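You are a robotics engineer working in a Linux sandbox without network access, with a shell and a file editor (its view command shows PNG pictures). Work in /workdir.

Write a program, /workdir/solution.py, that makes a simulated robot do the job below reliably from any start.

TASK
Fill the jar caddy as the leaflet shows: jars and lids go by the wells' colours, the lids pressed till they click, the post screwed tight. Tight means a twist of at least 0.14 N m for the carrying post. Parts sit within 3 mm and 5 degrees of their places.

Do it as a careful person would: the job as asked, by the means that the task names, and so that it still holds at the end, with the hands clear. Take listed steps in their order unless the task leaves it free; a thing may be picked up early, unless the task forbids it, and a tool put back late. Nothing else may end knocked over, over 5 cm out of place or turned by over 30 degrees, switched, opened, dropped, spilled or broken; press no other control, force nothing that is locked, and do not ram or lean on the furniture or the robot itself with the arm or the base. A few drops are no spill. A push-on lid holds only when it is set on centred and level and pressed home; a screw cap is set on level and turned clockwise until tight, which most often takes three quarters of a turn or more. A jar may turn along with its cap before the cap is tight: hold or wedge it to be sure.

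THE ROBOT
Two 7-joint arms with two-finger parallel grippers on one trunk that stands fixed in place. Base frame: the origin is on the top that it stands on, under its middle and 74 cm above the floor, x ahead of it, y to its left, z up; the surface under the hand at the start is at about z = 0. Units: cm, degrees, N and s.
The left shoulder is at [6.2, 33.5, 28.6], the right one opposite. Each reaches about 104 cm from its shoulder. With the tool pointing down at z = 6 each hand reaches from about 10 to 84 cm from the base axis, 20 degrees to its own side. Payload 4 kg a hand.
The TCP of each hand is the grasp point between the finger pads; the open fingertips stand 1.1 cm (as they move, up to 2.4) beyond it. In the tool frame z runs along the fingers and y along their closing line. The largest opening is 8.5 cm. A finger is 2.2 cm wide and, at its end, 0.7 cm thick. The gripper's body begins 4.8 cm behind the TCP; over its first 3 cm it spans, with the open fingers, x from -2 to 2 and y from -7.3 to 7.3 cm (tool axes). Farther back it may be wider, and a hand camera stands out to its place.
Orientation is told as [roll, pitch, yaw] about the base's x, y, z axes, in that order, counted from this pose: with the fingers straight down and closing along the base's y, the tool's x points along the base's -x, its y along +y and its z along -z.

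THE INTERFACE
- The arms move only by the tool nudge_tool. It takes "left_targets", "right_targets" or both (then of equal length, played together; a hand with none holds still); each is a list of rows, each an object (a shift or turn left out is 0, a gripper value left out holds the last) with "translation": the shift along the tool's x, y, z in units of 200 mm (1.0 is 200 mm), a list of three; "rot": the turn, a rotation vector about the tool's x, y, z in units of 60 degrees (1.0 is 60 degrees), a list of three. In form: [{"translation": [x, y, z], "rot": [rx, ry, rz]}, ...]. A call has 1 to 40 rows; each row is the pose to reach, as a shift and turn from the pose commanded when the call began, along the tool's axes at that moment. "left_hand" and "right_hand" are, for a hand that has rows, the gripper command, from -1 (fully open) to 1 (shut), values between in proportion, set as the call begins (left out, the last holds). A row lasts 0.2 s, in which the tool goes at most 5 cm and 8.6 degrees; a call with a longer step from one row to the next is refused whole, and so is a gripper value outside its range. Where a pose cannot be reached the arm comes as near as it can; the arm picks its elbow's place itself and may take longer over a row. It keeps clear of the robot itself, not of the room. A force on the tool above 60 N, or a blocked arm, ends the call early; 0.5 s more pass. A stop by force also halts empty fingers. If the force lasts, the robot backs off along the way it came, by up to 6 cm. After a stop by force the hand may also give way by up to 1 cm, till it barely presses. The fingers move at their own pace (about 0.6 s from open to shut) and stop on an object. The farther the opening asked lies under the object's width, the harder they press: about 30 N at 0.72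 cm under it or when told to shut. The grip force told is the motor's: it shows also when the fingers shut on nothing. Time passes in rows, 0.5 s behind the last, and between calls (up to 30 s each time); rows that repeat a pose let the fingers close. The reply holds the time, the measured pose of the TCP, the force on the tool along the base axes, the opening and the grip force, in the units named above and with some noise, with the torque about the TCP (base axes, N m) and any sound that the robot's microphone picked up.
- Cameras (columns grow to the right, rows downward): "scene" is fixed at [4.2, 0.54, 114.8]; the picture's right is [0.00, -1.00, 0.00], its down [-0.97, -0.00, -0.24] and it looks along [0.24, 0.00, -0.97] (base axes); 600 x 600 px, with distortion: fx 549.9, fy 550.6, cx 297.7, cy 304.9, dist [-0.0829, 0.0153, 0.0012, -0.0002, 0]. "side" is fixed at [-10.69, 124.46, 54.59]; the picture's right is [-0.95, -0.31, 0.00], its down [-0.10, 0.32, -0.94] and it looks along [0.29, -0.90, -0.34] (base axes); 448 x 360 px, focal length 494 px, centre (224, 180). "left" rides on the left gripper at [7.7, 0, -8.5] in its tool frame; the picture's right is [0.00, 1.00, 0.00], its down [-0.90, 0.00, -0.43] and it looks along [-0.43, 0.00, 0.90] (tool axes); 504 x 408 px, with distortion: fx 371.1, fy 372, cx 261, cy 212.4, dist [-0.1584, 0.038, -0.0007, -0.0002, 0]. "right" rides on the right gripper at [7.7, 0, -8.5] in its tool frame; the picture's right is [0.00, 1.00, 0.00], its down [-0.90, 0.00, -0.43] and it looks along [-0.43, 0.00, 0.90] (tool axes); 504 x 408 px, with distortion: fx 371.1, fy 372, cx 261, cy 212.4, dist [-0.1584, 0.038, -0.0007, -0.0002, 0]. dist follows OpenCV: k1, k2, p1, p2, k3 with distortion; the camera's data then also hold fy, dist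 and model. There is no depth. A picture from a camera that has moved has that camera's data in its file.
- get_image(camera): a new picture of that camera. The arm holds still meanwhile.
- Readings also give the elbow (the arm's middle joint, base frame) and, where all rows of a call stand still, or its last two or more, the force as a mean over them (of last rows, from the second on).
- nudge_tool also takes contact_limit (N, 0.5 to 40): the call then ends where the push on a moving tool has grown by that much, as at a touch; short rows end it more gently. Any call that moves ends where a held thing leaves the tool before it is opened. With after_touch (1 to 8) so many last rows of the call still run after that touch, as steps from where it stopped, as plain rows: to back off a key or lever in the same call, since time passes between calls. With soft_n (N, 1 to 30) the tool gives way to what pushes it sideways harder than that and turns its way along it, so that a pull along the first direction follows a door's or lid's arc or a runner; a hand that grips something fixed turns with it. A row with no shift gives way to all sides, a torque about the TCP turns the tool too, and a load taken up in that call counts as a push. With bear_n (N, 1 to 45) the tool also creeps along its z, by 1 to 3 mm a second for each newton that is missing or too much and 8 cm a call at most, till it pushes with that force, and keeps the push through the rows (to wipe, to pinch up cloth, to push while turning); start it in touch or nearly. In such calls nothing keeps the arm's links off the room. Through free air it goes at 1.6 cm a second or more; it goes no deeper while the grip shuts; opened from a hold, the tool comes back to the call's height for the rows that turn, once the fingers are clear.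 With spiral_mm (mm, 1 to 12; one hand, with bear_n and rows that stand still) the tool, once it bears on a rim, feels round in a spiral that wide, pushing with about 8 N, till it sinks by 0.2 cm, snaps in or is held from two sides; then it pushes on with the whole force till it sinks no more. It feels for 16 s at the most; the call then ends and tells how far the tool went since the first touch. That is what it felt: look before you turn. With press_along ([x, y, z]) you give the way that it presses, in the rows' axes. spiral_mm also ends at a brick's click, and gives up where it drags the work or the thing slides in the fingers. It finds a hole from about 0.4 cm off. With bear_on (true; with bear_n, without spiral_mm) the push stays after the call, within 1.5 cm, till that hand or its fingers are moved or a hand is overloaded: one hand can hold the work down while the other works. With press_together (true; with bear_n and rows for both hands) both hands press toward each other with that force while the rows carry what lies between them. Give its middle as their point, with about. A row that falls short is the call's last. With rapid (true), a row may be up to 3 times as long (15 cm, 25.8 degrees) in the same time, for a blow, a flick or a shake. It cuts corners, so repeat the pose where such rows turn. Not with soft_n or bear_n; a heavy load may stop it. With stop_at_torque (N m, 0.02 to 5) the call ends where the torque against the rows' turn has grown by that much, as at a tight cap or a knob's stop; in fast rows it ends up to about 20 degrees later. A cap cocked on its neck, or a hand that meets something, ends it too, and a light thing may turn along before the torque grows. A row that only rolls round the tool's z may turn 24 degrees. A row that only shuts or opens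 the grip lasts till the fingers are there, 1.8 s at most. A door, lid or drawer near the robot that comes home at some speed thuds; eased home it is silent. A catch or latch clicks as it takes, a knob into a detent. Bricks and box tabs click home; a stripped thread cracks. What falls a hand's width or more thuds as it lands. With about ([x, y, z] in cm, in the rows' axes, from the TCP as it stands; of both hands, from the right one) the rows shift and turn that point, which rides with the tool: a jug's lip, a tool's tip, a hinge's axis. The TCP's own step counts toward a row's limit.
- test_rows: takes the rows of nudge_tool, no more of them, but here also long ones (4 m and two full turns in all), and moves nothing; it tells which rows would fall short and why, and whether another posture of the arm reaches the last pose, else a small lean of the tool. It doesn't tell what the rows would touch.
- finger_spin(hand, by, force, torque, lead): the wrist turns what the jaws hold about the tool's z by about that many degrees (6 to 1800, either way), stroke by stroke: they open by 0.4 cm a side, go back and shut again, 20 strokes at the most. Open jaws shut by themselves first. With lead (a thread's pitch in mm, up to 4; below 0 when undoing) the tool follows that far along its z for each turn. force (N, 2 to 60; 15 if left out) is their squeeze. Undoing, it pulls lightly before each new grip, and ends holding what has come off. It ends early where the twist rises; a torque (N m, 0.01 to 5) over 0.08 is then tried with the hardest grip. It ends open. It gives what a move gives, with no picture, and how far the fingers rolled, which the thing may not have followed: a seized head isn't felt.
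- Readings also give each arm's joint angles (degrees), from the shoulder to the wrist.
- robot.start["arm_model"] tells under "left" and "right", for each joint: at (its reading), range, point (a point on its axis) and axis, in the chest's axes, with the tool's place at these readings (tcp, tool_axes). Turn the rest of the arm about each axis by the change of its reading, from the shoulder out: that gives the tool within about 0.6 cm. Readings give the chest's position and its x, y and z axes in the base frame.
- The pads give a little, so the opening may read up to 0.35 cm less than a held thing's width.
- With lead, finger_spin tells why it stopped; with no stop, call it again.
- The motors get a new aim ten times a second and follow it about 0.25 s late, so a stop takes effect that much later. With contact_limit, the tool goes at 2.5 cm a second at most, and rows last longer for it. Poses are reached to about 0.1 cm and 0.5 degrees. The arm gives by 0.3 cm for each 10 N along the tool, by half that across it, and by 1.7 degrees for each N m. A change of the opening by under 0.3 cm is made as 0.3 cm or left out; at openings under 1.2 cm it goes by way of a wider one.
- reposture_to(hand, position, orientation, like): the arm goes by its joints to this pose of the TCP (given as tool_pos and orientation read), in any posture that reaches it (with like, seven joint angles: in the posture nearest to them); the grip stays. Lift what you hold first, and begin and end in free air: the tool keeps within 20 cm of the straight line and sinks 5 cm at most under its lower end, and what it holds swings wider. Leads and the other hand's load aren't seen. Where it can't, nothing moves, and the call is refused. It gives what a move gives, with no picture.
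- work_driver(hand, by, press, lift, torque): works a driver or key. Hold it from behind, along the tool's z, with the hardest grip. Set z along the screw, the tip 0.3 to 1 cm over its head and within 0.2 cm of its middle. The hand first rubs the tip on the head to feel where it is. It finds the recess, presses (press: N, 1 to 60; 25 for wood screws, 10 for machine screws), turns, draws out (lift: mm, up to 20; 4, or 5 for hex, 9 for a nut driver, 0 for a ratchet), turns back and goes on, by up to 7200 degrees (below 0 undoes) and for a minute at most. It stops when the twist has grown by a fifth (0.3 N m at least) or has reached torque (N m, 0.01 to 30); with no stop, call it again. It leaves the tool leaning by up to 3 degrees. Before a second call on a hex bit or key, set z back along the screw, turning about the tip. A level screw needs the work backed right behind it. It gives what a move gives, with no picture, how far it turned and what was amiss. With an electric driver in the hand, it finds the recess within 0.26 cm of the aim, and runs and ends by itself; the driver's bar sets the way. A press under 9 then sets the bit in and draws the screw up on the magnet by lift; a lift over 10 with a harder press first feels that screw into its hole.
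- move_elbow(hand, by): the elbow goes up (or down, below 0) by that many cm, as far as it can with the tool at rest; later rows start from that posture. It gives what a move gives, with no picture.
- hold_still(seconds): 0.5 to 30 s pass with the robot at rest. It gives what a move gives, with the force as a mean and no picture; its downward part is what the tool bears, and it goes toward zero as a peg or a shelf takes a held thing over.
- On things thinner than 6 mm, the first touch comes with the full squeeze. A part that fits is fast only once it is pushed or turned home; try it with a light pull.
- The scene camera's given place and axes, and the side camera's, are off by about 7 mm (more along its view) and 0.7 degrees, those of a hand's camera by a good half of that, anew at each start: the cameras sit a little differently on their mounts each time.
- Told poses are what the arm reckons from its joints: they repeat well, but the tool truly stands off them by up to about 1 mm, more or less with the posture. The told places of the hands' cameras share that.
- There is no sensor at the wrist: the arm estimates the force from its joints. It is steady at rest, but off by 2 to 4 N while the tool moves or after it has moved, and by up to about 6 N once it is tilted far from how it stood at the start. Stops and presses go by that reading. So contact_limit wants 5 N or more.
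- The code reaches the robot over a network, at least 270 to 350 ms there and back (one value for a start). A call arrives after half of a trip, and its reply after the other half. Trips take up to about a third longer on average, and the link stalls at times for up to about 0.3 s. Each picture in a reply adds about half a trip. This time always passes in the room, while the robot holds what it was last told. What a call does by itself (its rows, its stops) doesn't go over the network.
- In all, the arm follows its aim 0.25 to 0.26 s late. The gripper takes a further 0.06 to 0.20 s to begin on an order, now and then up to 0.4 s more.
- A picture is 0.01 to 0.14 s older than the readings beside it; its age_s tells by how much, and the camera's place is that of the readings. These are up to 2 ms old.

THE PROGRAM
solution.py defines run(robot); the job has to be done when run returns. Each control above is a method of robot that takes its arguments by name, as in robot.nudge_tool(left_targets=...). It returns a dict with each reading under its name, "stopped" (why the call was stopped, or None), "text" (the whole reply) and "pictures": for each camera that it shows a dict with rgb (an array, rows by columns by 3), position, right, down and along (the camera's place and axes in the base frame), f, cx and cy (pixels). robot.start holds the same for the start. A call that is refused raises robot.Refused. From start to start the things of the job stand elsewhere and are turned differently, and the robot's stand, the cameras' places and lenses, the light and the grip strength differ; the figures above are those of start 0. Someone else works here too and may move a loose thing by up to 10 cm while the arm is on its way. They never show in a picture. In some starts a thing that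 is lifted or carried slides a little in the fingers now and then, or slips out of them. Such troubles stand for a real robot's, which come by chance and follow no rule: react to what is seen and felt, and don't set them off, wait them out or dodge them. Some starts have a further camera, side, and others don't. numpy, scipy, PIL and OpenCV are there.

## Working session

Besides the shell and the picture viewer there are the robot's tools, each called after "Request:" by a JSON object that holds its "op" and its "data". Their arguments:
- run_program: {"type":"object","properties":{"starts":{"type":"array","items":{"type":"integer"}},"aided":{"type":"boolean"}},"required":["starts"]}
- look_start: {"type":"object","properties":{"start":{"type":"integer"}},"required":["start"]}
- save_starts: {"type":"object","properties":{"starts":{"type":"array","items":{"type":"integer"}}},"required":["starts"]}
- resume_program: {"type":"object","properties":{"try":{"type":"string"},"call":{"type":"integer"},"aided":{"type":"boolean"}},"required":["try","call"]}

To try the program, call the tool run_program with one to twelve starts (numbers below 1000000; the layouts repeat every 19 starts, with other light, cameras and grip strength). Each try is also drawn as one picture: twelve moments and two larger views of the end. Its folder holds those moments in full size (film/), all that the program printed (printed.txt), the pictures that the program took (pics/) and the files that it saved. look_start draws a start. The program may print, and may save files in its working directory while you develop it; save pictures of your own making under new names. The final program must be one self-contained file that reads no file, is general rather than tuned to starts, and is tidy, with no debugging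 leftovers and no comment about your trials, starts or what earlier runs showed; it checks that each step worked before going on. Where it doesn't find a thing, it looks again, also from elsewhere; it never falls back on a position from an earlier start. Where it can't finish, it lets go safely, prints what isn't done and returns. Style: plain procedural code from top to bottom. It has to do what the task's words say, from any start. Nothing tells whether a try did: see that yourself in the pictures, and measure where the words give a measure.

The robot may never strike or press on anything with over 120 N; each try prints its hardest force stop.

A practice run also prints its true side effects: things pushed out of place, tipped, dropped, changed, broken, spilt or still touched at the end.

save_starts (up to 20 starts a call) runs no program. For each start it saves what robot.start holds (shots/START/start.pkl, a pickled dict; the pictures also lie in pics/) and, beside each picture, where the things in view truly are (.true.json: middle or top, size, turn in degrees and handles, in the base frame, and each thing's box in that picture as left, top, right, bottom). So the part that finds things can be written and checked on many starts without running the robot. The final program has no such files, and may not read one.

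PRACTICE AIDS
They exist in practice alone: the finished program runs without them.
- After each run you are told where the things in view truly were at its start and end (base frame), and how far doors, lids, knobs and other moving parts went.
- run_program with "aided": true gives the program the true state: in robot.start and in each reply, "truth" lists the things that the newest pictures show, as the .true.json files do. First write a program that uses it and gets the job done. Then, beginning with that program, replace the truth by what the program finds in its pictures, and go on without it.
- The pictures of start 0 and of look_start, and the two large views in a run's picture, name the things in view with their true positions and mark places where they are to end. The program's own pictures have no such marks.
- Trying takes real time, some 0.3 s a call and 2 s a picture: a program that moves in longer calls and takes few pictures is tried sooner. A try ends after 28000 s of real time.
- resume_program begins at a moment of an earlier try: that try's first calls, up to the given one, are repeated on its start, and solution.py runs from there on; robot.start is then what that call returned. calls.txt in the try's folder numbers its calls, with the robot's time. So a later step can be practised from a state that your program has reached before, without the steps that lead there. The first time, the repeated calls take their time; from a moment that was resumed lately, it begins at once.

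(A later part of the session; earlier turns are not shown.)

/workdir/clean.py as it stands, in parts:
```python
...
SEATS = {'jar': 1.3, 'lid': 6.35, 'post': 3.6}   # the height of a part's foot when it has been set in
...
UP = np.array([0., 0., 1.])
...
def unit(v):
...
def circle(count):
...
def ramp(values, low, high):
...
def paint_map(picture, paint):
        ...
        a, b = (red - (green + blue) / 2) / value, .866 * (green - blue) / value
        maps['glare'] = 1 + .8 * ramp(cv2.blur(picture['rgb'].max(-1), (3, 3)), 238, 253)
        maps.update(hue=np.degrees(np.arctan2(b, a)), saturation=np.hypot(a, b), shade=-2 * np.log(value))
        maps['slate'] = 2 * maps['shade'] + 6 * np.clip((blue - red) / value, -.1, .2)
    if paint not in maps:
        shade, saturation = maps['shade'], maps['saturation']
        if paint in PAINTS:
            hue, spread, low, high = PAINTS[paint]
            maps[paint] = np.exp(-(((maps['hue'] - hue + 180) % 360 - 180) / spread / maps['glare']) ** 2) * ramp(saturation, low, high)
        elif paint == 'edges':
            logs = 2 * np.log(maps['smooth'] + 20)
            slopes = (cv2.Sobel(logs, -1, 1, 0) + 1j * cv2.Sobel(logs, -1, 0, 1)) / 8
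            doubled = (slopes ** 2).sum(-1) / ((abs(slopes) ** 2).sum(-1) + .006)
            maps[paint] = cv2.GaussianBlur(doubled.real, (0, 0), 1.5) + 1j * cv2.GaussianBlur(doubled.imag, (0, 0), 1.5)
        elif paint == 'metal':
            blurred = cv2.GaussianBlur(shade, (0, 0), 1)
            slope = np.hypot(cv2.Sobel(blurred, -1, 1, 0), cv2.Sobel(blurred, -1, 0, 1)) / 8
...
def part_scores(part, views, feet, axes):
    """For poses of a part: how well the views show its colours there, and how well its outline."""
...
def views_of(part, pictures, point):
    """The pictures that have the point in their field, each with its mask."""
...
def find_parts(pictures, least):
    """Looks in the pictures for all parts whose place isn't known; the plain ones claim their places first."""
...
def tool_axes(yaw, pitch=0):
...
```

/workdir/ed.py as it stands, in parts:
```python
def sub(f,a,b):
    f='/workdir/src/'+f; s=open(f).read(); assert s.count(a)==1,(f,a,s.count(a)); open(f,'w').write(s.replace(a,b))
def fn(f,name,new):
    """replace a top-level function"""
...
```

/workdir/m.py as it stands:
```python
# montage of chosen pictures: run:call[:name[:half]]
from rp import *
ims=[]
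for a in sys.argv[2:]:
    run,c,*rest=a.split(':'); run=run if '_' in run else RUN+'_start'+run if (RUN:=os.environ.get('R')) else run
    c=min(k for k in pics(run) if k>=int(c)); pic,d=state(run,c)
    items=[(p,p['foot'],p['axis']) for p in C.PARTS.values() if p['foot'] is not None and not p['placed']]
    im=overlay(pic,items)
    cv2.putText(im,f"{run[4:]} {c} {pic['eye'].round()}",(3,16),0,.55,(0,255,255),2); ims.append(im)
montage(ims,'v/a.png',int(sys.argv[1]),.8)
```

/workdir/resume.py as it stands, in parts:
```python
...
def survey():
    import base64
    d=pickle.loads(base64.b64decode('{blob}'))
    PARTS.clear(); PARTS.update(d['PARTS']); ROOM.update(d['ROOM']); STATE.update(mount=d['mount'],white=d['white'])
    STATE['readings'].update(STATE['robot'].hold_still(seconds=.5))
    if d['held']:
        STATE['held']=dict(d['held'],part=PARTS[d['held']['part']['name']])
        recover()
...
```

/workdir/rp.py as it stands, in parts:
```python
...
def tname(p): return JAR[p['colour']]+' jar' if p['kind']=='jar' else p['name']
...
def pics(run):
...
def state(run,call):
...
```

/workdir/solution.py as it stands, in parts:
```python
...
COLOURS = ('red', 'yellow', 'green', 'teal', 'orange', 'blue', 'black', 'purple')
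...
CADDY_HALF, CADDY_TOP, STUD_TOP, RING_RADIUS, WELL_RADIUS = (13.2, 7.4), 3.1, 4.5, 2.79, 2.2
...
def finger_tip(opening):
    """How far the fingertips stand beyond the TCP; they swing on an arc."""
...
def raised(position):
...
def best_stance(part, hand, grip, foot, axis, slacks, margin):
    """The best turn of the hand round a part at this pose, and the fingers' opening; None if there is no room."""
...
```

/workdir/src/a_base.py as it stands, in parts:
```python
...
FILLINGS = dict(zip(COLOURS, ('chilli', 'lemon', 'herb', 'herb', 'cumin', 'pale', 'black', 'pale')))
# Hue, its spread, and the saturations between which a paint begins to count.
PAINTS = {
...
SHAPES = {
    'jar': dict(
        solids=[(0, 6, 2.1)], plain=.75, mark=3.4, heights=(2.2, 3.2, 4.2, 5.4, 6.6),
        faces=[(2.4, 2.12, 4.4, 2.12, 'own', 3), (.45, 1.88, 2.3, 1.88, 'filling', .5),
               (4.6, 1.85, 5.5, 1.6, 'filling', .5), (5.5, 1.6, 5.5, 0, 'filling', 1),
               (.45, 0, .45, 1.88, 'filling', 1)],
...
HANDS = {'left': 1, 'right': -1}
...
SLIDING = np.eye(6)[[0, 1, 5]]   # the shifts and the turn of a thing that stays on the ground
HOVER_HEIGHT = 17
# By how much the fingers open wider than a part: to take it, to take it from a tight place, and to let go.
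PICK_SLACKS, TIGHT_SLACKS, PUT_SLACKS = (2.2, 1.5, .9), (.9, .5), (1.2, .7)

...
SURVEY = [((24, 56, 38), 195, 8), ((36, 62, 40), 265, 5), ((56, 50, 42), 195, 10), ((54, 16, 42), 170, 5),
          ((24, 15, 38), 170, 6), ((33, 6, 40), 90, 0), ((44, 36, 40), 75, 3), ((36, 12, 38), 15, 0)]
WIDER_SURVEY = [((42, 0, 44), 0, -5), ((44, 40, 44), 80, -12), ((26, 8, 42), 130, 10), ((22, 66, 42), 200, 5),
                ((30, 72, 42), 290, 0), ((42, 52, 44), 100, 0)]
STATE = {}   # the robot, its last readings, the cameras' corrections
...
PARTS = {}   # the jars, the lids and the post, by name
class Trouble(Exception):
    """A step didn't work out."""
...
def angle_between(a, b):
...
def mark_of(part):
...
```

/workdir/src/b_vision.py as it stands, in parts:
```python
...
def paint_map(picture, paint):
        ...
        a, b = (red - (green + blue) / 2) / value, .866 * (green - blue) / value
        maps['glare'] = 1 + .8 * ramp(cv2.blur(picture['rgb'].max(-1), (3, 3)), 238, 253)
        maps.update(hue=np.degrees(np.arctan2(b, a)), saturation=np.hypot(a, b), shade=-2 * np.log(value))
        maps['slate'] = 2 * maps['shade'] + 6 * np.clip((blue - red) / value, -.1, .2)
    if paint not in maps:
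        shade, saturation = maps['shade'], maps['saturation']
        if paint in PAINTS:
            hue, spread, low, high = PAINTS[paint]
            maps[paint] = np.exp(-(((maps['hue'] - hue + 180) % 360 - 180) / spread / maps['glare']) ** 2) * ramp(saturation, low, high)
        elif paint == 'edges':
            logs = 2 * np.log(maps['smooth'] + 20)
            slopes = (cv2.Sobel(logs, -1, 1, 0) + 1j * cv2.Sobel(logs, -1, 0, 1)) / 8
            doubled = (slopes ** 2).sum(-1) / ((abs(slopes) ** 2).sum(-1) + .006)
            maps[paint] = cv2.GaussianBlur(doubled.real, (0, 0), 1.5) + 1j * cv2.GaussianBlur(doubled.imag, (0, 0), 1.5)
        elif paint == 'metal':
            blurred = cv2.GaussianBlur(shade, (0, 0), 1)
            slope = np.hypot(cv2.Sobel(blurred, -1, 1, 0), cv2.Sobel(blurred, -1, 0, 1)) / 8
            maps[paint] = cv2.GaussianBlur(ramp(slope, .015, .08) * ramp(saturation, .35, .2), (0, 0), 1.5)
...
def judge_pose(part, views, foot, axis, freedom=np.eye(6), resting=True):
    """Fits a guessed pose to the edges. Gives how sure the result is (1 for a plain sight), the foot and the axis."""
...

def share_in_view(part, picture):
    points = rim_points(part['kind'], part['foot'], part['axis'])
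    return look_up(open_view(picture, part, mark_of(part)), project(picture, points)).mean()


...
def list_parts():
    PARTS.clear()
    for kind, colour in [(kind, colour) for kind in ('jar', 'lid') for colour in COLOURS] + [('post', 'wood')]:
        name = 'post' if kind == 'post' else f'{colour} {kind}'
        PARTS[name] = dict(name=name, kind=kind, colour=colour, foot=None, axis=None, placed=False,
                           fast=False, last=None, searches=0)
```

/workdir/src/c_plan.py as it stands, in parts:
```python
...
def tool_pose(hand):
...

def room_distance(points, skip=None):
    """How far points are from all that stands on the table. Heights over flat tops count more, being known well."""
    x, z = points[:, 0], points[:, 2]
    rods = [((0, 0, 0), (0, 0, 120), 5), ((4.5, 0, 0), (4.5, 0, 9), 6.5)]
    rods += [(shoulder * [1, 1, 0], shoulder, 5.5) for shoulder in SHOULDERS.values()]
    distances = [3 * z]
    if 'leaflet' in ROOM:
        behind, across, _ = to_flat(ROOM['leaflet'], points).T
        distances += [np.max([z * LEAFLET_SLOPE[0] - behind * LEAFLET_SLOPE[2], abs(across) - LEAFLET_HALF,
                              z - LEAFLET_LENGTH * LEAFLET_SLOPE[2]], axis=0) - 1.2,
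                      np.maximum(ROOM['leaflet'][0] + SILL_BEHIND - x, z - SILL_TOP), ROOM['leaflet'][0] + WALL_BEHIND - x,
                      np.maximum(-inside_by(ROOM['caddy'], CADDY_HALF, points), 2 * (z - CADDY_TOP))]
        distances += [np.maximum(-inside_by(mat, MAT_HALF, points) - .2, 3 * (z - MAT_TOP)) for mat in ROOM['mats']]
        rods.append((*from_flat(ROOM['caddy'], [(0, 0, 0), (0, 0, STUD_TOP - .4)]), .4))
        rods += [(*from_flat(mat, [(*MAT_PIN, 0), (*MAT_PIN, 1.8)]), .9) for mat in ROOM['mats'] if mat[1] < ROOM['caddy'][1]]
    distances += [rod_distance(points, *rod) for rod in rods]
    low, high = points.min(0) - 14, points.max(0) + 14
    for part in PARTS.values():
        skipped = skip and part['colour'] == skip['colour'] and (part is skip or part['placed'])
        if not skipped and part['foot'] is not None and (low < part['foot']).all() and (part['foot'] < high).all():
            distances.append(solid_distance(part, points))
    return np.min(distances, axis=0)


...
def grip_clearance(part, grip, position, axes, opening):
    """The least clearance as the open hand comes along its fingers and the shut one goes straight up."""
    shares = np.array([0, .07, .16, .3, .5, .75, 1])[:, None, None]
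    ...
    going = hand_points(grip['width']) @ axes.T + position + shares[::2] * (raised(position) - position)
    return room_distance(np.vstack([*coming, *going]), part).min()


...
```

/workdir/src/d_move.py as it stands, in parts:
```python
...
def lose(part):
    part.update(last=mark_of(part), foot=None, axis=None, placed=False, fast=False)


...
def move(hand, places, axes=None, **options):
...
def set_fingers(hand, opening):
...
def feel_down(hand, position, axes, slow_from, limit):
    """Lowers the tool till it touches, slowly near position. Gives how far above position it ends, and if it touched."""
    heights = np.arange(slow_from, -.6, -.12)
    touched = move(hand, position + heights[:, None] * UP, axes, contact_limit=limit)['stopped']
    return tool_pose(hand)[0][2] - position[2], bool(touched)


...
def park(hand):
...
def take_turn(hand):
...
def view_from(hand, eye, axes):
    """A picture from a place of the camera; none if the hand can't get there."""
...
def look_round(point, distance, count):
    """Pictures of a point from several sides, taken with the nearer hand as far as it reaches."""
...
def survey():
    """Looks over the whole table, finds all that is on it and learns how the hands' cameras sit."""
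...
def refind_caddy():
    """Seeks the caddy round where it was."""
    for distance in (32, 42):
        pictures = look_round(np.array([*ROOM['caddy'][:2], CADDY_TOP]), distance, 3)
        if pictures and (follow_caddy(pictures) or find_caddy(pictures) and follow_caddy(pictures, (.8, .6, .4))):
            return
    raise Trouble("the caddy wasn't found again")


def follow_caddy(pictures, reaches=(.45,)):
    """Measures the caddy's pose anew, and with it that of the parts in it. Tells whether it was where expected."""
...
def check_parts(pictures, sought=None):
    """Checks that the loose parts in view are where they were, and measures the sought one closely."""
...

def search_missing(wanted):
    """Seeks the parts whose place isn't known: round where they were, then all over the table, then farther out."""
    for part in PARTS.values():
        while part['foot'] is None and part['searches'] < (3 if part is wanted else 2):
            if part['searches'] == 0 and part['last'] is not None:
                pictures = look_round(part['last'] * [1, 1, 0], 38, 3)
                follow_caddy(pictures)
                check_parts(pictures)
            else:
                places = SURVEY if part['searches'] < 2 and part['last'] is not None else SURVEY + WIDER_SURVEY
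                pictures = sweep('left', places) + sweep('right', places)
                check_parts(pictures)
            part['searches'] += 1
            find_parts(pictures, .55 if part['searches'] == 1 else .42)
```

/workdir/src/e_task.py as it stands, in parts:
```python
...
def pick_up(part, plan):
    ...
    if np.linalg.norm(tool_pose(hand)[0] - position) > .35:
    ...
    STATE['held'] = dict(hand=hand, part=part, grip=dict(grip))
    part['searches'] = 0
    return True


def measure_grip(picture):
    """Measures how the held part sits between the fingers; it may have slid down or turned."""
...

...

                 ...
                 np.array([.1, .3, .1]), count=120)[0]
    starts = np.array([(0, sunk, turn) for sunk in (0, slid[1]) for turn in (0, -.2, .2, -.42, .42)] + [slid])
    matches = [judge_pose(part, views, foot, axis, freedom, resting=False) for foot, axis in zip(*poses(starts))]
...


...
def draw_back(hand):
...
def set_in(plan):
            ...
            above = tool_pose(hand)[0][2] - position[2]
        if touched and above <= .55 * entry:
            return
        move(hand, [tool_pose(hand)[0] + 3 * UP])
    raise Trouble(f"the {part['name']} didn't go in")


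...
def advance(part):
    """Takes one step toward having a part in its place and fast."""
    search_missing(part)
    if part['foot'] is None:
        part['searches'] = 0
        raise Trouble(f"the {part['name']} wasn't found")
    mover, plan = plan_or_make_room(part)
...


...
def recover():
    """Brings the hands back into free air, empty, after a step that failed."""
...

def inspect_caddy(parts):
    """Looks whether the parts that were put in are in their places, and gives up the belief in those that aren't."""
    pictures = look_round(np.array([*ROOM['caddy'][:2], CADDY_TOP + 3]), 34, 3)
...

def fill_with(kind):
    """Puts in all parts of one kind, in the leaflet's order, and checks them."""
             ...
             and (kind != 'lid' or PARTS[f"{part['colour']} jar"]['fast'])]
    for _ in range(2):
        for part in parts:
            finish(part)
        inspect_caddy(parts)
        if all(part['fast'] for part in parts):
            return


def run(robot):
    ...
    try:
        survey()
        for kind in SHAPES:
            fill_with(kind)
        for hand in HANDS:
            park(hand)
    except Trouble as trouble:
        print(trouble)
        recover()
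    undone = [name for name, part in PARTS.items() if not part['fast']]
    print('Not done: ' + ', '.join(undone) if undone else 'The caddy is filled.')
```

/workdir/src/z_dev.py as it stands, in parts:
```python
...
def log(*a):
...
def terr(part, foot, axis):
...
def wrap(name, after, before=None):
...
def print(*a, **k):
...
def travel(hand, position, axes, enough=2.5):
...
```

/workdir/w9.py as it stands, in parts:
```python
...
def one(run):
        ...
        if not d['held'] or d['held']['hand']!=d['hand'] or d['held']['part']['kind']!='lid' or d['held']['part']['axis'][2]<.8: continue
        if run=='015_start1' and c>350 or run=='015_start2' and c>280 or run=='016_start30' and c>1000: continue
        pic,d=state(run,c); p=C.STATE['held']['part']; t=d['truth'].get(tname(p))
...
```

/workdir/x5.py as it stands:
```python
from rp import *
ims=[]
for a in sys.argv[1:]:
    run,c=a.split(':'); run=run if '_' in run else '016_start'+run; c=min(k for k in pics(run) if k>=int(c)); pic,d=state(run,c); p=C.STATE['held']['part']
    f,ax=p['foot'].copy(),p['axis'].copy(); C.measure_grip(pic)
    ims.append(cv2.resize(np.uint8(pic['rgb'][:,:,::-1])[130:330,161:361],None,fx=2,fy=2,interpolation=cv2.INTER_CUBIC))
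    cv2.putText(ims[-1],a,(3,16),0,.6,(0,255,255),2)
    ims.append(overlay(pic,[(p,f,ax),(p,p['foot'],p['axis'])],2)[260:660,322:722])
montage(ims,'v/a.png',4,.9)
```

```bash
cd /workdir; cat > /tmp/e6.py <<'E'
import sys; sys.path.insert(0,'/workdir')
from ed import *
fn('e_task.py','finish','''
def attempt(step, *arguments):
    """Runs a step. Where it fails, says why and recovers. Tells whether it went well."""
    try:
        step(*arguments)
        return True
    except (Trouble, ValueError) as trouble:
        print(trouble)
        recover()
        return False


def finish(part):
    """Works on a part till it is fast in its place, or till too much has gone wrong."""
    STATE.update(shunned=[], moved=[])
    part['searches'] = troubles = 0
    for _ in range(30):
        given_up = troubles > 11 or part['foot'] is None and part['searches'] >= MOST_SEARCHES
        if part['fast'] or given_up or STATE['held']:
            return
        troubles += not attempt(advance, part)
''')
sub('e_task.py',"""        part['searches'] = 0
        raise Trouble(f"the {part['name']} wasn't found")""","""        raise Trouble(f"the {part['name']} wasn't found")""")
sub('e_task.py',"        inspect_caddy(parts)\n","        attempt(inspect_caddy, parts)\n")
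sub('e_task.py','''    """Looks whether the parts that were put in are in their places, and gives up the belief in those that aren't."""''','''    """Looks whether the parts that were put in are in their places; those that aren't count as lost."""''')
sub('e_task.py',"""    try:
        survey()
        for kind in SHAPES:
            fill_with(kind)
        for hand in HANDS:
            park(hand)
    except Trouble as trouble:
        print(trouble)
        recover()
""","""    if attempt(survey) or attempt(survey):
        for kind in SHAPES:
            fill_with(kind)
    for hand in HANDS:
        attempt(park, hand)
""")
fn('d_move.py','sweep','''
def sweep(hand, places, turn=0):
    """Pictures from a list of places, with the hand turned on by turn at each."""
    take_turn(hand)
    side = HANDS[hand]
    return [picture for (x, y, z), yaw, pitch in places
            for picture in view_from(hand, np.array([x, side * y, z], float), tool_axes(side * (yaw + turn), pitch))]
''')
fn('d_move.py','search_missing','''
def search_missing(wanted):
    """Seeks the parts whose place isn't known: round where they were, then all over the table, then farther out.
    For the wanted one, all that is done once more from other angles."""
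    for part in PARTS.values():
        while part['foot'] is None and part['searches'] < (MOST_SEARCHES if part is wanted else 2):
            again, scope = divmod(part['searches'], 3) if part['last'] is not None else (part['searches'], 2)
            if scope == 0:
                pictures = look_round(part['last'] * [1, 1, 0], 38 - 8 * again, 3 + 2 * again)
                follow_caddy(pictures)
            else:
                places = SURVEY if scope == 1 else SURVEY + WIDER_SURVEY
                pictures = [picture for hand in HANDS for picture in sweep(hand, places, -35 * again)]
            check_parts(pictures)
            part['searches'] += 1
            find_parts(pictures, .55 if part['searches'] == 1 else .42)
''')
sub('a_base.py',"HOVER_HEIGHT = 17\n","HOVER_HEIGHT = 17\nMOST_SEARCHES = 6\n")
E
python /tmp/e6.py; python build.py; cat > x7.py <<'E'
from rp import *
import inspect
src=inspect.getsource(C.paint_map)
for g in (0,.5,1):
    exec(src.replace("* ramp(saturation, low, high)",f"* ramp(saturation * maps['glare'] ** {g}, low, high)"),C.__dict__)
    for run,c in (('016_start21',369),('016_start21',375),('016_start21',381),('016_start21',387),('016_start30',805),('016_start30',808)):
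        pic,d=state(run,c); p=C.STATE['held']['part']; f,a=p['foot'].copy(),p['axis'].copy()
        s=C.part_scores(p,C.views_of(p,[pic],C.mark_of(p)),f[None],a[None])[:,0]; C.measure_grip(pic)
        print(g,c,s,p['foot']-f,f"{C.angle_between(a,p['axis']):.0f}", pic['rgb'][250,261], pic['maps']['hue'][250,261].round(), pic['maps']['saturation'][250,261].round(2))
E
python x7.py
```

```text
0 369 [0.16 0.23] [0. 0. 0.] 0 [255. 235. 175.] 45.0 0.25
0 375 [0.13 0.32] [0. 0. 0.] 0 [254. 242. 175.] 51.0 0.25
0 381 [0.18 0.29] [0. 0. 0.] 0 [253. 224. 162.] 41.0 0.28
0 387 [0.23 0.29] [0. 0. 0.] 0 [255. 254. 171.] 59.0 0.29
0 805 [0.79 0.37] [-0.03 -0.02 -0.07] 0 [208. 119.  45.] 28.0 0.61
0 808 [0.85 0.41] [0.35 0.15 0.37] 23 [203. 109.  32.] 27.0 0.66
0.5 369 [0.38 0.23] [-0.02 -0.02 -0.01] 0 [255. 235. 175.] 45.0 0.25
0.5 375 [0.34 0.32] [-0.02 -0.02  0.14] 0 [254. 242. 175.] 51.0 0.25
0.5 381 [0.5  0.29] [0. 0. 0.] 0 [253. 224. 162.] 41.0 0.28
0.5 387 [0.33 0.29] [0. 0. 0.] 0 [255. 254. 171.] 59.0 0.29
0.5 805 [0.79 0.37] [-0.03 -0.02 -0.07] 0 [208. 119.  45.] 28.0 0.61
0.5 808 [0.85 0.41] [0.35 0.15 0.37] 23 [203. 109.  32.] 27.0 0.66
1 369 [0.64 0.23] [-0.01 -0.01  0.  ] 0 [255. 235. 175.] 45.0 0.25
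1 375 [0.53 0.32] [-0.02 -0.02  0.13] 1 [254. 242. 175.] 51.0 0.25
1 381 [0.7  0.29] [-0.   -0.    0.23] 1 [253. 224. 162.] 41.0 0.28
1 387 [0.36 0.29] [0. 0. 0.] 0 [255. 254. 171.] 59.0 0.29
1 805 [0.79 0.37] [-0.03 -0.02 -0.07] 0 [208. 119.  45.] 28.0 0.61
1 808 [0.85 0.41] [0.35 0.15 0.37] 23 [203. 109.  32.] 27.0 0.66
```

```bash
cd /workdir; cat > /tmp/e7.py <<'E'
import sys; sys.path.insert(0,'/workdir')
from ed import *
sub('e_task.py',"for turn in (0, -.2, .2, -.42, .42)] + [slid])","for turn in (0, -.2, .2, -.42, .42, -.7, .7)] + [slid])")
sub('b_vision.py',"""            maps[paint] = np.exp(-(((maps['hue'] - hue + 180) % 360 - 180) / spread / maps['glare']) ** 2) * ramp(saturation, low, high)
""","""            off = ((maps['hue'] - hue + 180) % 360 - 180) / spread / maps['glare']
            maps[paint] = np.exp(-off ** 2) * ramp(saturation * np.sqrt(maps['glare']), low, high)
""")
E
python /tmp/e7.py; python build.py; export OMP_NUM_THREADS=1 OPENBLAS_NUM_THREADS=1; sed -i 's/for g in (0,.5,1):/for g in (0,):/' x7.py; python x7.py; python w9.py; python x5.py 21:369 21:375 21:381 21:387 30:805 20:434
```

```text
0 369 [0.38 0.23] [-0.02 -0.02 -0.01] 0 [255. 235. 175.] 45.0 0.25
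0 375 [0.34 0.32] [-0.02 -0.02  0.14] 0 [254. 242. 175.] 51.0 0.25
0 381 [0.5  0.29] [0. 0. 0.] 0 [253. 224. 162.] 41.0 0.28
0 387 [0.33 0.29] [0. 0. 0.] 0 [255. 254. 171.] 59.0 0.29
0 805 [0.79 0.37] [-0.03 -0.02 -0.07] 0 [208. 119.  45.] 28.0 0.61
0 808 [0.85 0.41] [0.35 0.15 0.37] 23 [203. 109.  32.] 27.0 0.66
92
(0, 0) mean [ 0.01 -0.01  1.11] p90 [0.14 0.14 1.66] max [ 0.24  0.24 10.17] n>5 2 n>10 1
(0.4, 0) mean [ 0.02 -0.02  1.07] p90 [0.15 0.15 1.66] max [ 0.29  0.46 10.17] n>5 2 n>10 1
(0.3, 12) mean [-0.02  0.03  1.7 ] p90 [0.18 0.22 2.45] max [ 0.32  0.36 12.2 ] n>5 5 n>10 4
(0.3, 25) mean [-0.03  0.04  1.75] p90 [0.17 0.2  2.15] max [ 0.36  0.36 25.2 ] n>5 2 n>10 2
[('start20:434:purple', 5), ('start26:411:black', 10)]
```

View /workdir/v/a.png

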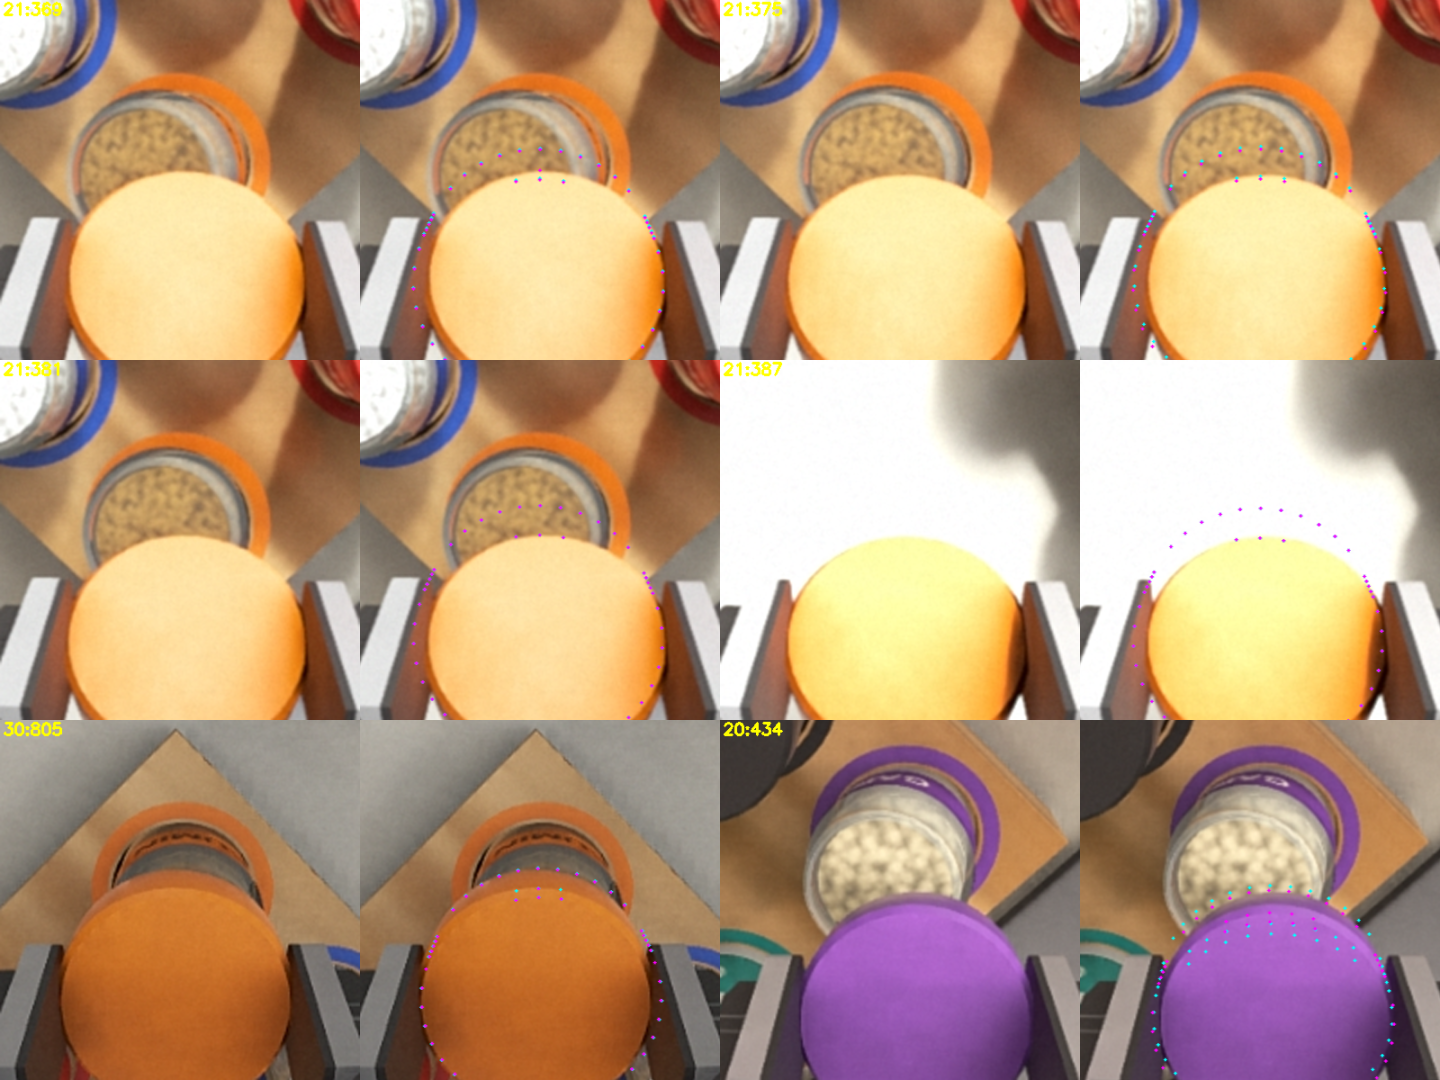

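```bash
cd /workdir; cat > x8.py <<'E'
from rp import *
for run,name in (('016_start21','cumin jar'),('016_start20','garlic jar')):
    last=None
    for c,d in pics(run).items():
        t=d['truth'].get(name)
        if t and (t['centre'],t['tilt'])!=last: print(run,c,t['centre'],t['tilt'],d['truth'].get('jar caddy',{}).get('centre')); last=(t['centre'],t['tilt'])
print(t)
for run in [r[5:] for r in sorted(glob.glob('runs/01[56]_*'))]:
    T={}
    for c,d in pics(run).items():
        for n,t in d['truth'].items():
            p=[p for p in d['PARTS'].values() if tname(p)==n]
            if p and p[0]['placed'] and t['tilt']>1: T.setdefault(n,[]).append((c,t['tilt']))
    print(run,{n:(v[0],v[-1]) for n,v in T.items()},'last',c)
E
python x8.py
```

```text
016_start21 4 [28.0, 28.7, 3.8] 0 [36.5, 7.5, 2.3]
016_start21 165 [32.5, -2.1, 10.8] 0 [36.5, 7.5, 2.3]
016_start21 172 [32.5, -2.1, 4.3] 0 [36.5, 7.5, 2.3]
016_start21 369 [32.4, -1.5, 4.7] 14 [36.5, 7.6, 2.3]
016_start21 375 [32.5, -1.6, 4.7] 13 [36.5, 7.6, 2.3]
016_start21 381 [32.5, -1.6, 4.6] 12 [36.5, 7.6, 2.3]
016_start21 387 [32.4, -1.9, 4.3] 0 [36.5, 7.6, 2.3]
016_start21 418 [32.5, -2.0, 4.3] 0 [36.5, 7.6, 2.3]
016_start20 4 [26.3, 34.1, 3.8] 0 [40.1, 5.7, 2.3]
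016_start20 194 [44.2, -3.9, 12.7] 0 [40.1, 5.7, 2.3]
016_start20 201 [44.1, -4.0, 4.3] 0 [40.1, 5.7, 2.3]
016_start20 434 [44.2, -3.3, 4.7] 9 [40.2, 6.0, 2.3]
016_start20 440 [44.4, -3.4, 4.6] 9 [40.2, 6.0, 2.3]
016_start20 459 [44.3, -3.6, 4.3] 0 [40.2, 6.0, 2.3]
{'name': 'garlic jar', 'centre': [44.3, -3.6, 4.3], 'size': [4.2, 4.2, 6.0], 'yaw': 164.0, 'tilt': 0, 'foot_top_z': [1.3, 7.3]}
015_start1 {} last 699
015_start2 {'pepper jar': ((790, 8), (801, 8)), 'salt jar': ((790, 11), (801, 11)), 'black lid': ((790, 8), (801, 8)), 'blue lid': ((790, 11), (801, 11))} last 801
015_start3 {} last 440
015_start4 {} last 470
015_start5 {} last 413
015_start6 {} last 472
016_start20 {'garlic jar': ((434, 9), (443, 9))} last 505
016_start21 {'cumin jar': ((369, 14), (381, 12))} last 849
016_start26 {} last 530
016_start30 {} last 1042
016_start4 {} last 722
016_start6 {} last 566
```

```bash
cd /workdir; tail -32 runs/015_start2/log.txt | cut -c1-210; python - <<'E'
from rp import *
run='015_start2'
for name in ('pepper jar','salt jar','jar caddy'):
    last=None
    for c,d in pics(run).items():
        t=d['truth'].get(name)
        if t and c>600 and (t['centre'],t['tilt'])!=last: print(name,c,t['centre'],t['tilt'],t['yaw']); last=(t['centre'],t['tilt'])
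print(list(pics(run))[-12:])
E
python m.py 3 015_start2:770 015_start2:780 015_start2:786 015_start2:790 015_start2:795 015_start2:801
```

```text
726 2036.2   track purple lid 0.80 [-0.07 -0.07  0.  ] err [-0.09  0.07  0.  ] tilt 0/0
733 2051.0   grip 0.82 [0.07 0.   0.08] 0.3 w 4.56 err [-0.12 -0.01  0.05] tilt 0/0
733 2051.0   caddy 0.77 [-0.02 -0.   -0.  ]
735 2057.5   feel 0.09 True [-0.5, 0.6, 0.6]
739 2066.0   feel 0.07 True [0.8, 0.1, 1.3]
740 2068.4    nudge_tool {'bear_n': 45} snap None [32.5, 17.41, 10.27] [-4.5, -10.7, 45.0]  
744 2072.8 PLAN post right -90 to [ 39.05 -20.43   1.95] [0.71 0.71 0.06] from [ 51.95 -37.63   1.1 ] [-0.84 -0.54  0.07] room 1.7/3.4 2.4
747 2079.2   track post 1.13 [ 0.04 -0.03  0.  ] 
754 2099.5   grip 0.84 [-1.1  -0.    1.57] 5.5 w 1.19 
756 2106.0   feel -0.45 False [0.2, 1.5, -1.0]
757 2108.7   feel -0.30 True [-0.2, 1.6, -1.2]
759 2112.4 PLAN post right -55 to [ 38.5  -16.48   0.8 ] [0. 0. 1.] from [ 38.97 -20.45   1.95] [0.71 0.71 0.06] room 1.5/3.4 2.4
762 2117.9   track post 1.14 [-0.57 -0.55 -0.05] 
769 2136.8   grip 0.80 [ 0.1  -0.   -0.06] 0.3 w 1.19 
771 2143.3   feel 0.10 True [0.2, -0.9, 0.0]
773 2147.2 PLAN post right 0 final from [ 38.47 -16.59   0.8 ] [0. 0. 1.] room 8.6/5.6 4.1
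776 2152.6   track post 1.16 [-0.17  0.2   0.  ] 
785 2168.3   grip 1.22 [ 0.02 -0.   -0.02] 0.2 w 3.48 
785 2168.3   caddy 0.90 [0.07 0.07 0.01]
787 2174.7   feel 0.08 False [0.2, 0.6, 8.1]
790 2177.3   grip 1.21 [-0.22 -0.    0.04] 1.3 w 3.48 
790 2177.3   caddy 0.44 [0.06 0.12 0.23]
797 2206.2   caddy 0.45 [ 0.11  0.01 -0.77]
797 2206.2   caddy 0.90 [-0.2  -0.36  0.68]
801 2217.9   grip 1.12 [-0.03 -0.    0.04] 0.2 w 3.48 
801 2217.9   caddy 0.87 [-0.17  0.    0.14]
803 2223.8   feel 0.01 True [0.0, 0.1, -0.9]
804 2291.3    finger_spin {'hand': 'right', 'by': 1800, 'force': 20, 'torque': 0.25, 'lead': 1.25} None None [35.97, 6.81, 13.99] [0.6, 0.9, -0.5] [-0.09, 0.21, 0.06] 980.0
805 2345.4    finger_spin {'hand': 'right', 'by': 1800, 'force': 20, 'torque': 0.25, 'lead': 1.25} None the twist at the wrist rose to the torque asked for [35.87, 6.82, 13.91] [2.7, 1.1, 0.4] [-0.12, 0.49, -0.
809 2354.5   feel 0.08 True [-0.6, 1.8, 1.8]
811 2362.7 PRINT Not done: teal lid
811 2362.7 END cpu 89
pepper jar 604 [32.4, 10.8, 4.3] 0 90.0
pepper jar 667 [32.5, 10.8, 4.3] 0 91.0
pepper jar 790 [31.8, 9.7, 4.6] 8 90.0
salt jar 604 [32.5, 4.4, 4.3] 0 -77.0
salt jar 790 [31.6, 3.3, 4.6] 11 -78.0
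jar caddy 604 [36.5, 7.6, 2.3] 0 -90.0
jar caddy 790 [36.0, 6.8, 2.3] 0 -90.0
[733, 747, 754, 762, 769, 776, 785, 790, 793, 795, 797, 801]
```

View /workdir/v/a.png

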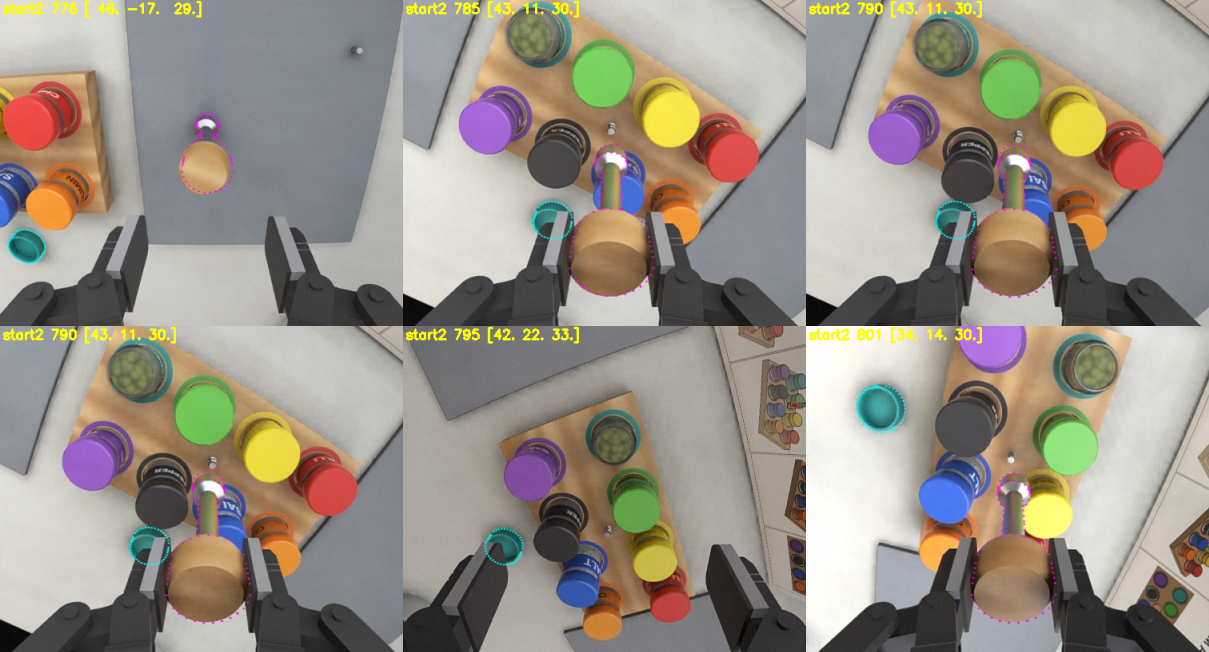

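```bash
cd /workdir; cat > /tmp/e8.py <<'E'
import sys; sys.path.insert(0,'/workdir')
from ed import *
sub('c_plan.py',"def room_distance(points, skip=None):","def room_distance(points, *skipped):")
sub('c_plan.py',"""        skipped = skip and part['colour'] == skip['colour'] and (part is skip or part['placed'])
        if not skipped and part['foot'] is not None and (low < part['foot']).all() and (part['foot'] < high).all():
""","""        near = part['foot'] is not None and (low < part['foot']).all() and (part['foot'] < high).all()
        if near and not any(part is other for other in skipped):
""")
sub('c_plan.py',"""    return room_distance(np.vstack([*coming, *going]), part).min()
""","""    below = position + axes @ grip['foot'] - (SEATS['lid'] - SEATS['jar']) * UP
    under = [jar for jar in PARTS.values() if jar['placed'] and np.linalg.norm(jar['foot'] - below) < 1.3]
    return room_distance(np.vstack([*coming, *going]), part, *under).min()
""")
sub('d_move.py',"""    touched = move(hand, position + heights[:, None] * UP, axes, contact_limit=limit)['stopped']
    return tool_pose(hand)[0][2] - position[2], bool(touched)
""","""    stopped = move(hand, position + heights[:, None] * UP, axes, contact_limit=limit)['stopped']
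    above = tool_pose(hand)[0][2] - position[2]
    return above, bool(stopped) or above > heights[-1] + .25
""")
sub('e_task.py',"""        if touched and above <= .55 * entry:
            return
        move(hand, [tool_pose(hand)[0] + 3 * UP])
""","""        if touched and above <= .55 * entry or 'snap' in STATE['heard']:
            return
        move(hand, [tool_pose(hand)[0] + .5 * UP])
        if move(hand, [tool_pose(hand)[0] + 2.5 * UP], contact_limit=6)['stopped'] and part['kind'] == 'post':
            feel_down(hand, position + above * UP, axes, .3, 6)   # it hangs on the thread, so it is on after all
            return
""")
sub('b_vision.py','''def share_in_view(''','''def top_of(part, pictures):
    """Where the top of a jar in its well, or of the lid on it, is seen; the jar may have been knocked askew."""
    views, base = views_of(part, pictures, mark_of(part)), np.r_[part['foot'][:2], SEATS['jar']]
    axes = [UP, *unit(UP + .17 * circle(6))]
    matches = [judge_pose(part, views, base + (part['foot'] - base)[2] * axis, axis, resting=False) for axis in axes]
    _, foot, axis = max(matches, key=lambda match: match[0] + .1 * (match is matches[0]))
    return foot + SHAPES[part['kind']]['solids'][0][1] * axis


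def share_in_view(''')
E
python /tmp/e8.py; python build.py; cat > x9.py <<'E'
from rp import *
def one(a):
    run,cs=a
    if cs is None:
        L=open(f'runs/{run}/log.txt').read().split('\n'); out=[]
        for l in L:
            if 'inspected' in l:
                c=int(l.split()[0]); out.append(one((run,[k for k in pics(run) if k<=c][-3:])))
        return '\n'.join(out)
    P=[picture(run,c) for c in cs]; state(run,cs[-1]); ok=C.follow_caddy(P,(.8,.45)); r=[]
    for col in C.COLOURS:
        p=C.PARTS[col+' lid'] if C.PARTS[col+' lid']['placed'] else C.PARTS[col+' jar']
        if p['placed']:
            t=C.top_of(p,P)-p['foot']-C.SHAPES[p['kind']]['solids'][0][1]*C.UP; r.append(f"{p['kind'][0]}{np.hypot(*t[:2]):.2f}/{t[2]:+.1f}")
    return f'{run} {cs} {ok} '+' '.join(r)
if __name__=='__main__':
    from multiprocessing import Pool
    for o in Pool(2).imap(one,[('015_start2',[793,795,797])]+[(f'016_start{k}',None) for k in (20,21,26,30,4,6)]): print(o)
E
export OMP_NUM_THREADS=1 OPENBLAS_NUM_THREADS=1; time python x9.py
```

```text
015_start2 [793, 795, 797] False l0.88/+0.1 l0.86/+0.0 l0.94/+0.0 j0.95/+0.0 l0.93/-0.0 l1.58/+0.1 l1.52/+0.2 l0.94/-0.0
016_start20 [201, 203, 205] True j0.09/-0.1 j0.06/-0.1 j0.06/-0.1 j0.09/-0.0 j0.09/-0.0 j0.06/-0.1 j0.09/-0.0 j0.08/-0.0
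016_start20 [459, 461, 463] True l0.09/-0.1 l0.04/+0.1 l0.13/+0.0 l0.06/+0.0 l0.10/+0.0 l0.12/-0.0 l0.06/-0.0 l0.17/+0.0
016_start20 [501, 503, 505] True l0.09/-0.1 l0.05/+0.0 l0.15/+0.1 l0.06/-0.0 l0.08/+0.0 l0.11/-0.1 l0.05/-0.1 l0.18/+0.0
016_start21 [232, 234, 236] True j0.10/+0.1 j0.03/-0.0 j0.05/-0.0 j0.10/-0.2 j0.03/+0.0 j0.15/-0.1 j0.06/-0.1 j0.18/-0.1
016_start21 [621, 623, 625] True l0.09/+0.1 l0.13/+0.1 l0.12/+0.1 l0.20/+0.1 l0.06/+0.0 l0.13/-0.0 l0.14/-0.1 j0.12/-0.1
016_start21 [733, 735, 737] True l0.11/+0.1 l0.17/+0.1 l0.16/+0.0 l0.19/+0.1 l0.14/+0.1 l0.13/-0.0 l0.16/-0.1 j0.09/-0.1
016_start21 [845, 847, 849] True l0.12/+0.1 l0.16/+0.0 l0.18/+0.0 l0.19/+0.1 l0.11/+0.1 l0.11/+0.0 l0.06/-0.1 j0.09/-0.1
016_start26 [185, 187, 189] True j0.09/-0.0 j0.14/-0.1 j0.06/-0.1 j0.14/-0.0 j0.10/-0.0 j0.07/-0.1 j0.12/+0.2 j0.00/-0.1
016_start26 [447, 449, 451] True l0.17/-0.1 l0.11/+0.0 l0.13/-0.1 l0.08/+0.0 l0.01/+0.0 l0.05/+0.0 l0.08/-0.0 l0.15/+0.0
016_start26 [526, 528, 530] True l0.20/-0.0 l0.12/-0.1 l0.12/-0.1 l0.11/-0.0 l0.07/+0.0 l0.06/+0.0 l0.09/-0.1 l0.11/-0.0
016_start30 [616, 618, 620] True j0.15/-0.1 j0.06/-0.1 j0.05/-0.0 j0.12/-0.1 j0.11/-0.1 j0.02/+0.0 j0.07/-0.1
016_start30 [657, 659, 661] True j0.13/-0.0 j0.06/-0.1 j0.04/-0.0 j0.07/-0.0 j0.12/-0.1 j0.10/-0.1 j0.03/+0.1 j0.08/-0.1
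016_start4 [266, 268, 270] True j0.02/-0.1 j0.09/-0.1 j0.07/-0.1 j0.05/+0.1 j0.10/-0.1 j0.14/-0.1 j0.11/-0.1 j0.05/-0.1
016_start4 [553, 555, 557] True l0.13/+0.0 l0.10/-0.0 l0.10/-0.0 l0.10/+0.1 j0.10/-0.1 l0.08/-0.1 l0.08/-0.1 l0.04/+0.0
016_start4 [582, 584, 586] True l0.13/-0.0 l0.11/-0.0 l0.10/-0.0 l0.12/+0.0 l0.08/-0.1 l0.07/-0.1 l0.06/-0.1 l0.03/+0.0
016_start4 [718, 720, 722] True l0.07/-0.1 l0.15/-0.1 l0.10/-0.1 l0.12/+0.0 l0.07/-0.1 l0.06/-0.1 l0.08/-0.1 l0.08/-0.0
016_start6 [251, 253, 255] True j0.13/+0.0 j0.05/-0.1 j0.05/-0.1 j0.08/-0.0 j0.08/-0.0 j0.10/+0.0 j0.05/+0.1 j0.08/-0.0
016_start6 [500, 502, 504] True l0.02/-0.0 l0.08/+0.1 l0.14/+0.2 l0.06/-0.0 l0.15/+0.1 l0.09/+0.1 l0.03/-0.0 l0.14/+0.0
016_start6 [562, 564, 566] True l0.03/+0.0 l0.08/+0.1 l0.12/+0.2 l0.07/-0.0 l0.13/+0.1 l0.11/+0.1 l0.05/-0.0 l0.13/+0.0
real	1m3.522s
user	2m3.840s
sys	0m0.323s
```

```bash
cd /workdir; cat > /tmp/e9.py <<'E'
import sys; sys.path.insert(0,'/workdir')
from ed import *
sub('d_move.py','''    """Seeks the caddy round where it was."""''','''    """Seeks the caddy round where it was. Gives the pictures that show it."""''')
sub('d_move.py',"""(.8, .6, .4))):
            return
""","""(.8, .6, .4))):
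            return pictures
""")
sub('d_move.py',"for distance in (32, 42):","for distance in (34, 42):")
fn('e_task.py','inspect_caddy','''
def straighten(part, top):
    """Bears on the top of a jar that stands askew in its well, or on its lid, and draws it over the well's middle."""
    fingertips = dict(foot=finger_tip(2) * UP, axis=-UP, width=2)
    stances = {hand: best_stance(part, hand, fingertips, top, UP, (0,), .3) for hand in HANDS}
    if not any(stances.values()):
        raise Trouble(f"the {part['name']} stands askew, out of reach")
    hand = min(filter(stances.get, HANDS), key=lambda hand: stances[hand]['cost'])
    position, axes = stances[hand]['position'], stances[hand]['axes']
    take_turn(hand)
    set_fingers(hand, 2)
    travel(hand, raised(position), axes)
    move(hand, [position + 1.5 * UP])
    feel_down(hand, position, axes, 1.2, 6)
    way = np.linspace(0, 1, 6)[:, None] * (part['foot'] - top) * [1, 1, 0]
    move(hand, tool_pose(hand)[0] + np.vstack([way, way[[-1] * 4]]), bear_n=15)
    draw_back(hand)


def inspect_caddy(parts):
    """Looks whether the parts that were put in are in their places, and whether the jars stand straight."""
    pictures = refind_caddy()
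    for part in parts:
        if part['fast']:
            foot = part['foot'] - (part['kind'] == 'post') * (SEATS['post'] - CADDY_TOP) * UP
            views = views_of(part, pictures, mark_of(part))
            if len(views) > 1 and part_scores(part, views, foot[None], UP[None])[0, 0] < .15:
                print(f"the {part['name']} isn't in its place")
                lose(part)
    for colour in COLOURS:
        jar, lid = PARTS[f'{colour} jar'], PARTS[f'{colour} lid']
        if jar['fast']:
            part = lid if lid['fast'] else jar
            top = top_of(part, pictures)
            jar['askew'] = np.linalg.norm((top - part['foot'])[:2]) > .45
            if jar['askew']:
                straighten(part, top)
''')
sub('e_task.py',"""    for _ in range(2):
        for part in parts:
            finish(part)
        attempt(inspect_caddy, parts)
        if all(part['fast'] for part in parts):
            return
""","""    for turn in range(4):
        for part in parts:
            finish(part)
        attempt(inspect_caddy, parts)
        if (turn or all(part['fast'] for part in parts)) and not any(part['askew'] for part in PARTS.values()):
            return
""")
sub('e_task.py',"if not part['fast']]\n","if not part['fast'] or part['askew']]\n")
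sub('b_vision.py',"fast=False, last=None, searches=0)","fast=False, askew=False, last=None, searches=0)")
sub('d_move.py',"placed=False, fast=False)","placed=False, fast=False, askew=False)")
E
python /tmp/e9.py; sed -i "s/    STATE\['readings'\].update(STATE/    for p in PARTS.values(): p.setdefault('askew',False); p.update(searches=0)\n&/" resume.py; cat >> src/z_dev.py <<'E'
wrap('top_of', lambda r, b, p, pics: np.hypot(*(r - p['foot'])[:2]) > .25 and log('  TOP', p['name'], r - p['foot'], terr(p, p['foot'], p['axis'])))
E
python resume.py 015_start2 801; tail -12 solution.py | cut -c1-150
```

```text
wrap('top_of', lambda r, b, p, pics: np.hypot(*(r - p['foot'])[:2]) > .25 and log('  TOP', p['name'], r - p['foot'], terr(p, p['foot'], p['axis'])))


def survey():
    import base64
    d=pickle.loads(base64.b64decode('gASVbwwAAAAAAAB9lCiMBVBBUlRTlH2UKIwHcmVkIGphcpR9lCiMBG5hbWWUaAOMBGtpbmSUjANqYXKUjAZjb2xvdXKUjANyZWSUjARmb290lIwWb
    PARTS.clear(); PARTS.update(d['PARTS']); ROOM.update(d['ROOM']); STATE.update(mount=d['mount'],white=d['white'])
    for p in PARTS.values(): p.setdefault('askew',False); p.update(searches=0)
    STATE['readings'].update(STATE['robot'].hold_still(seconds=.5))
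    if d['held']:
        STATE['held']=dict(d['held'],part=PARTS[d['held']['part']['name']])
        recover()
```

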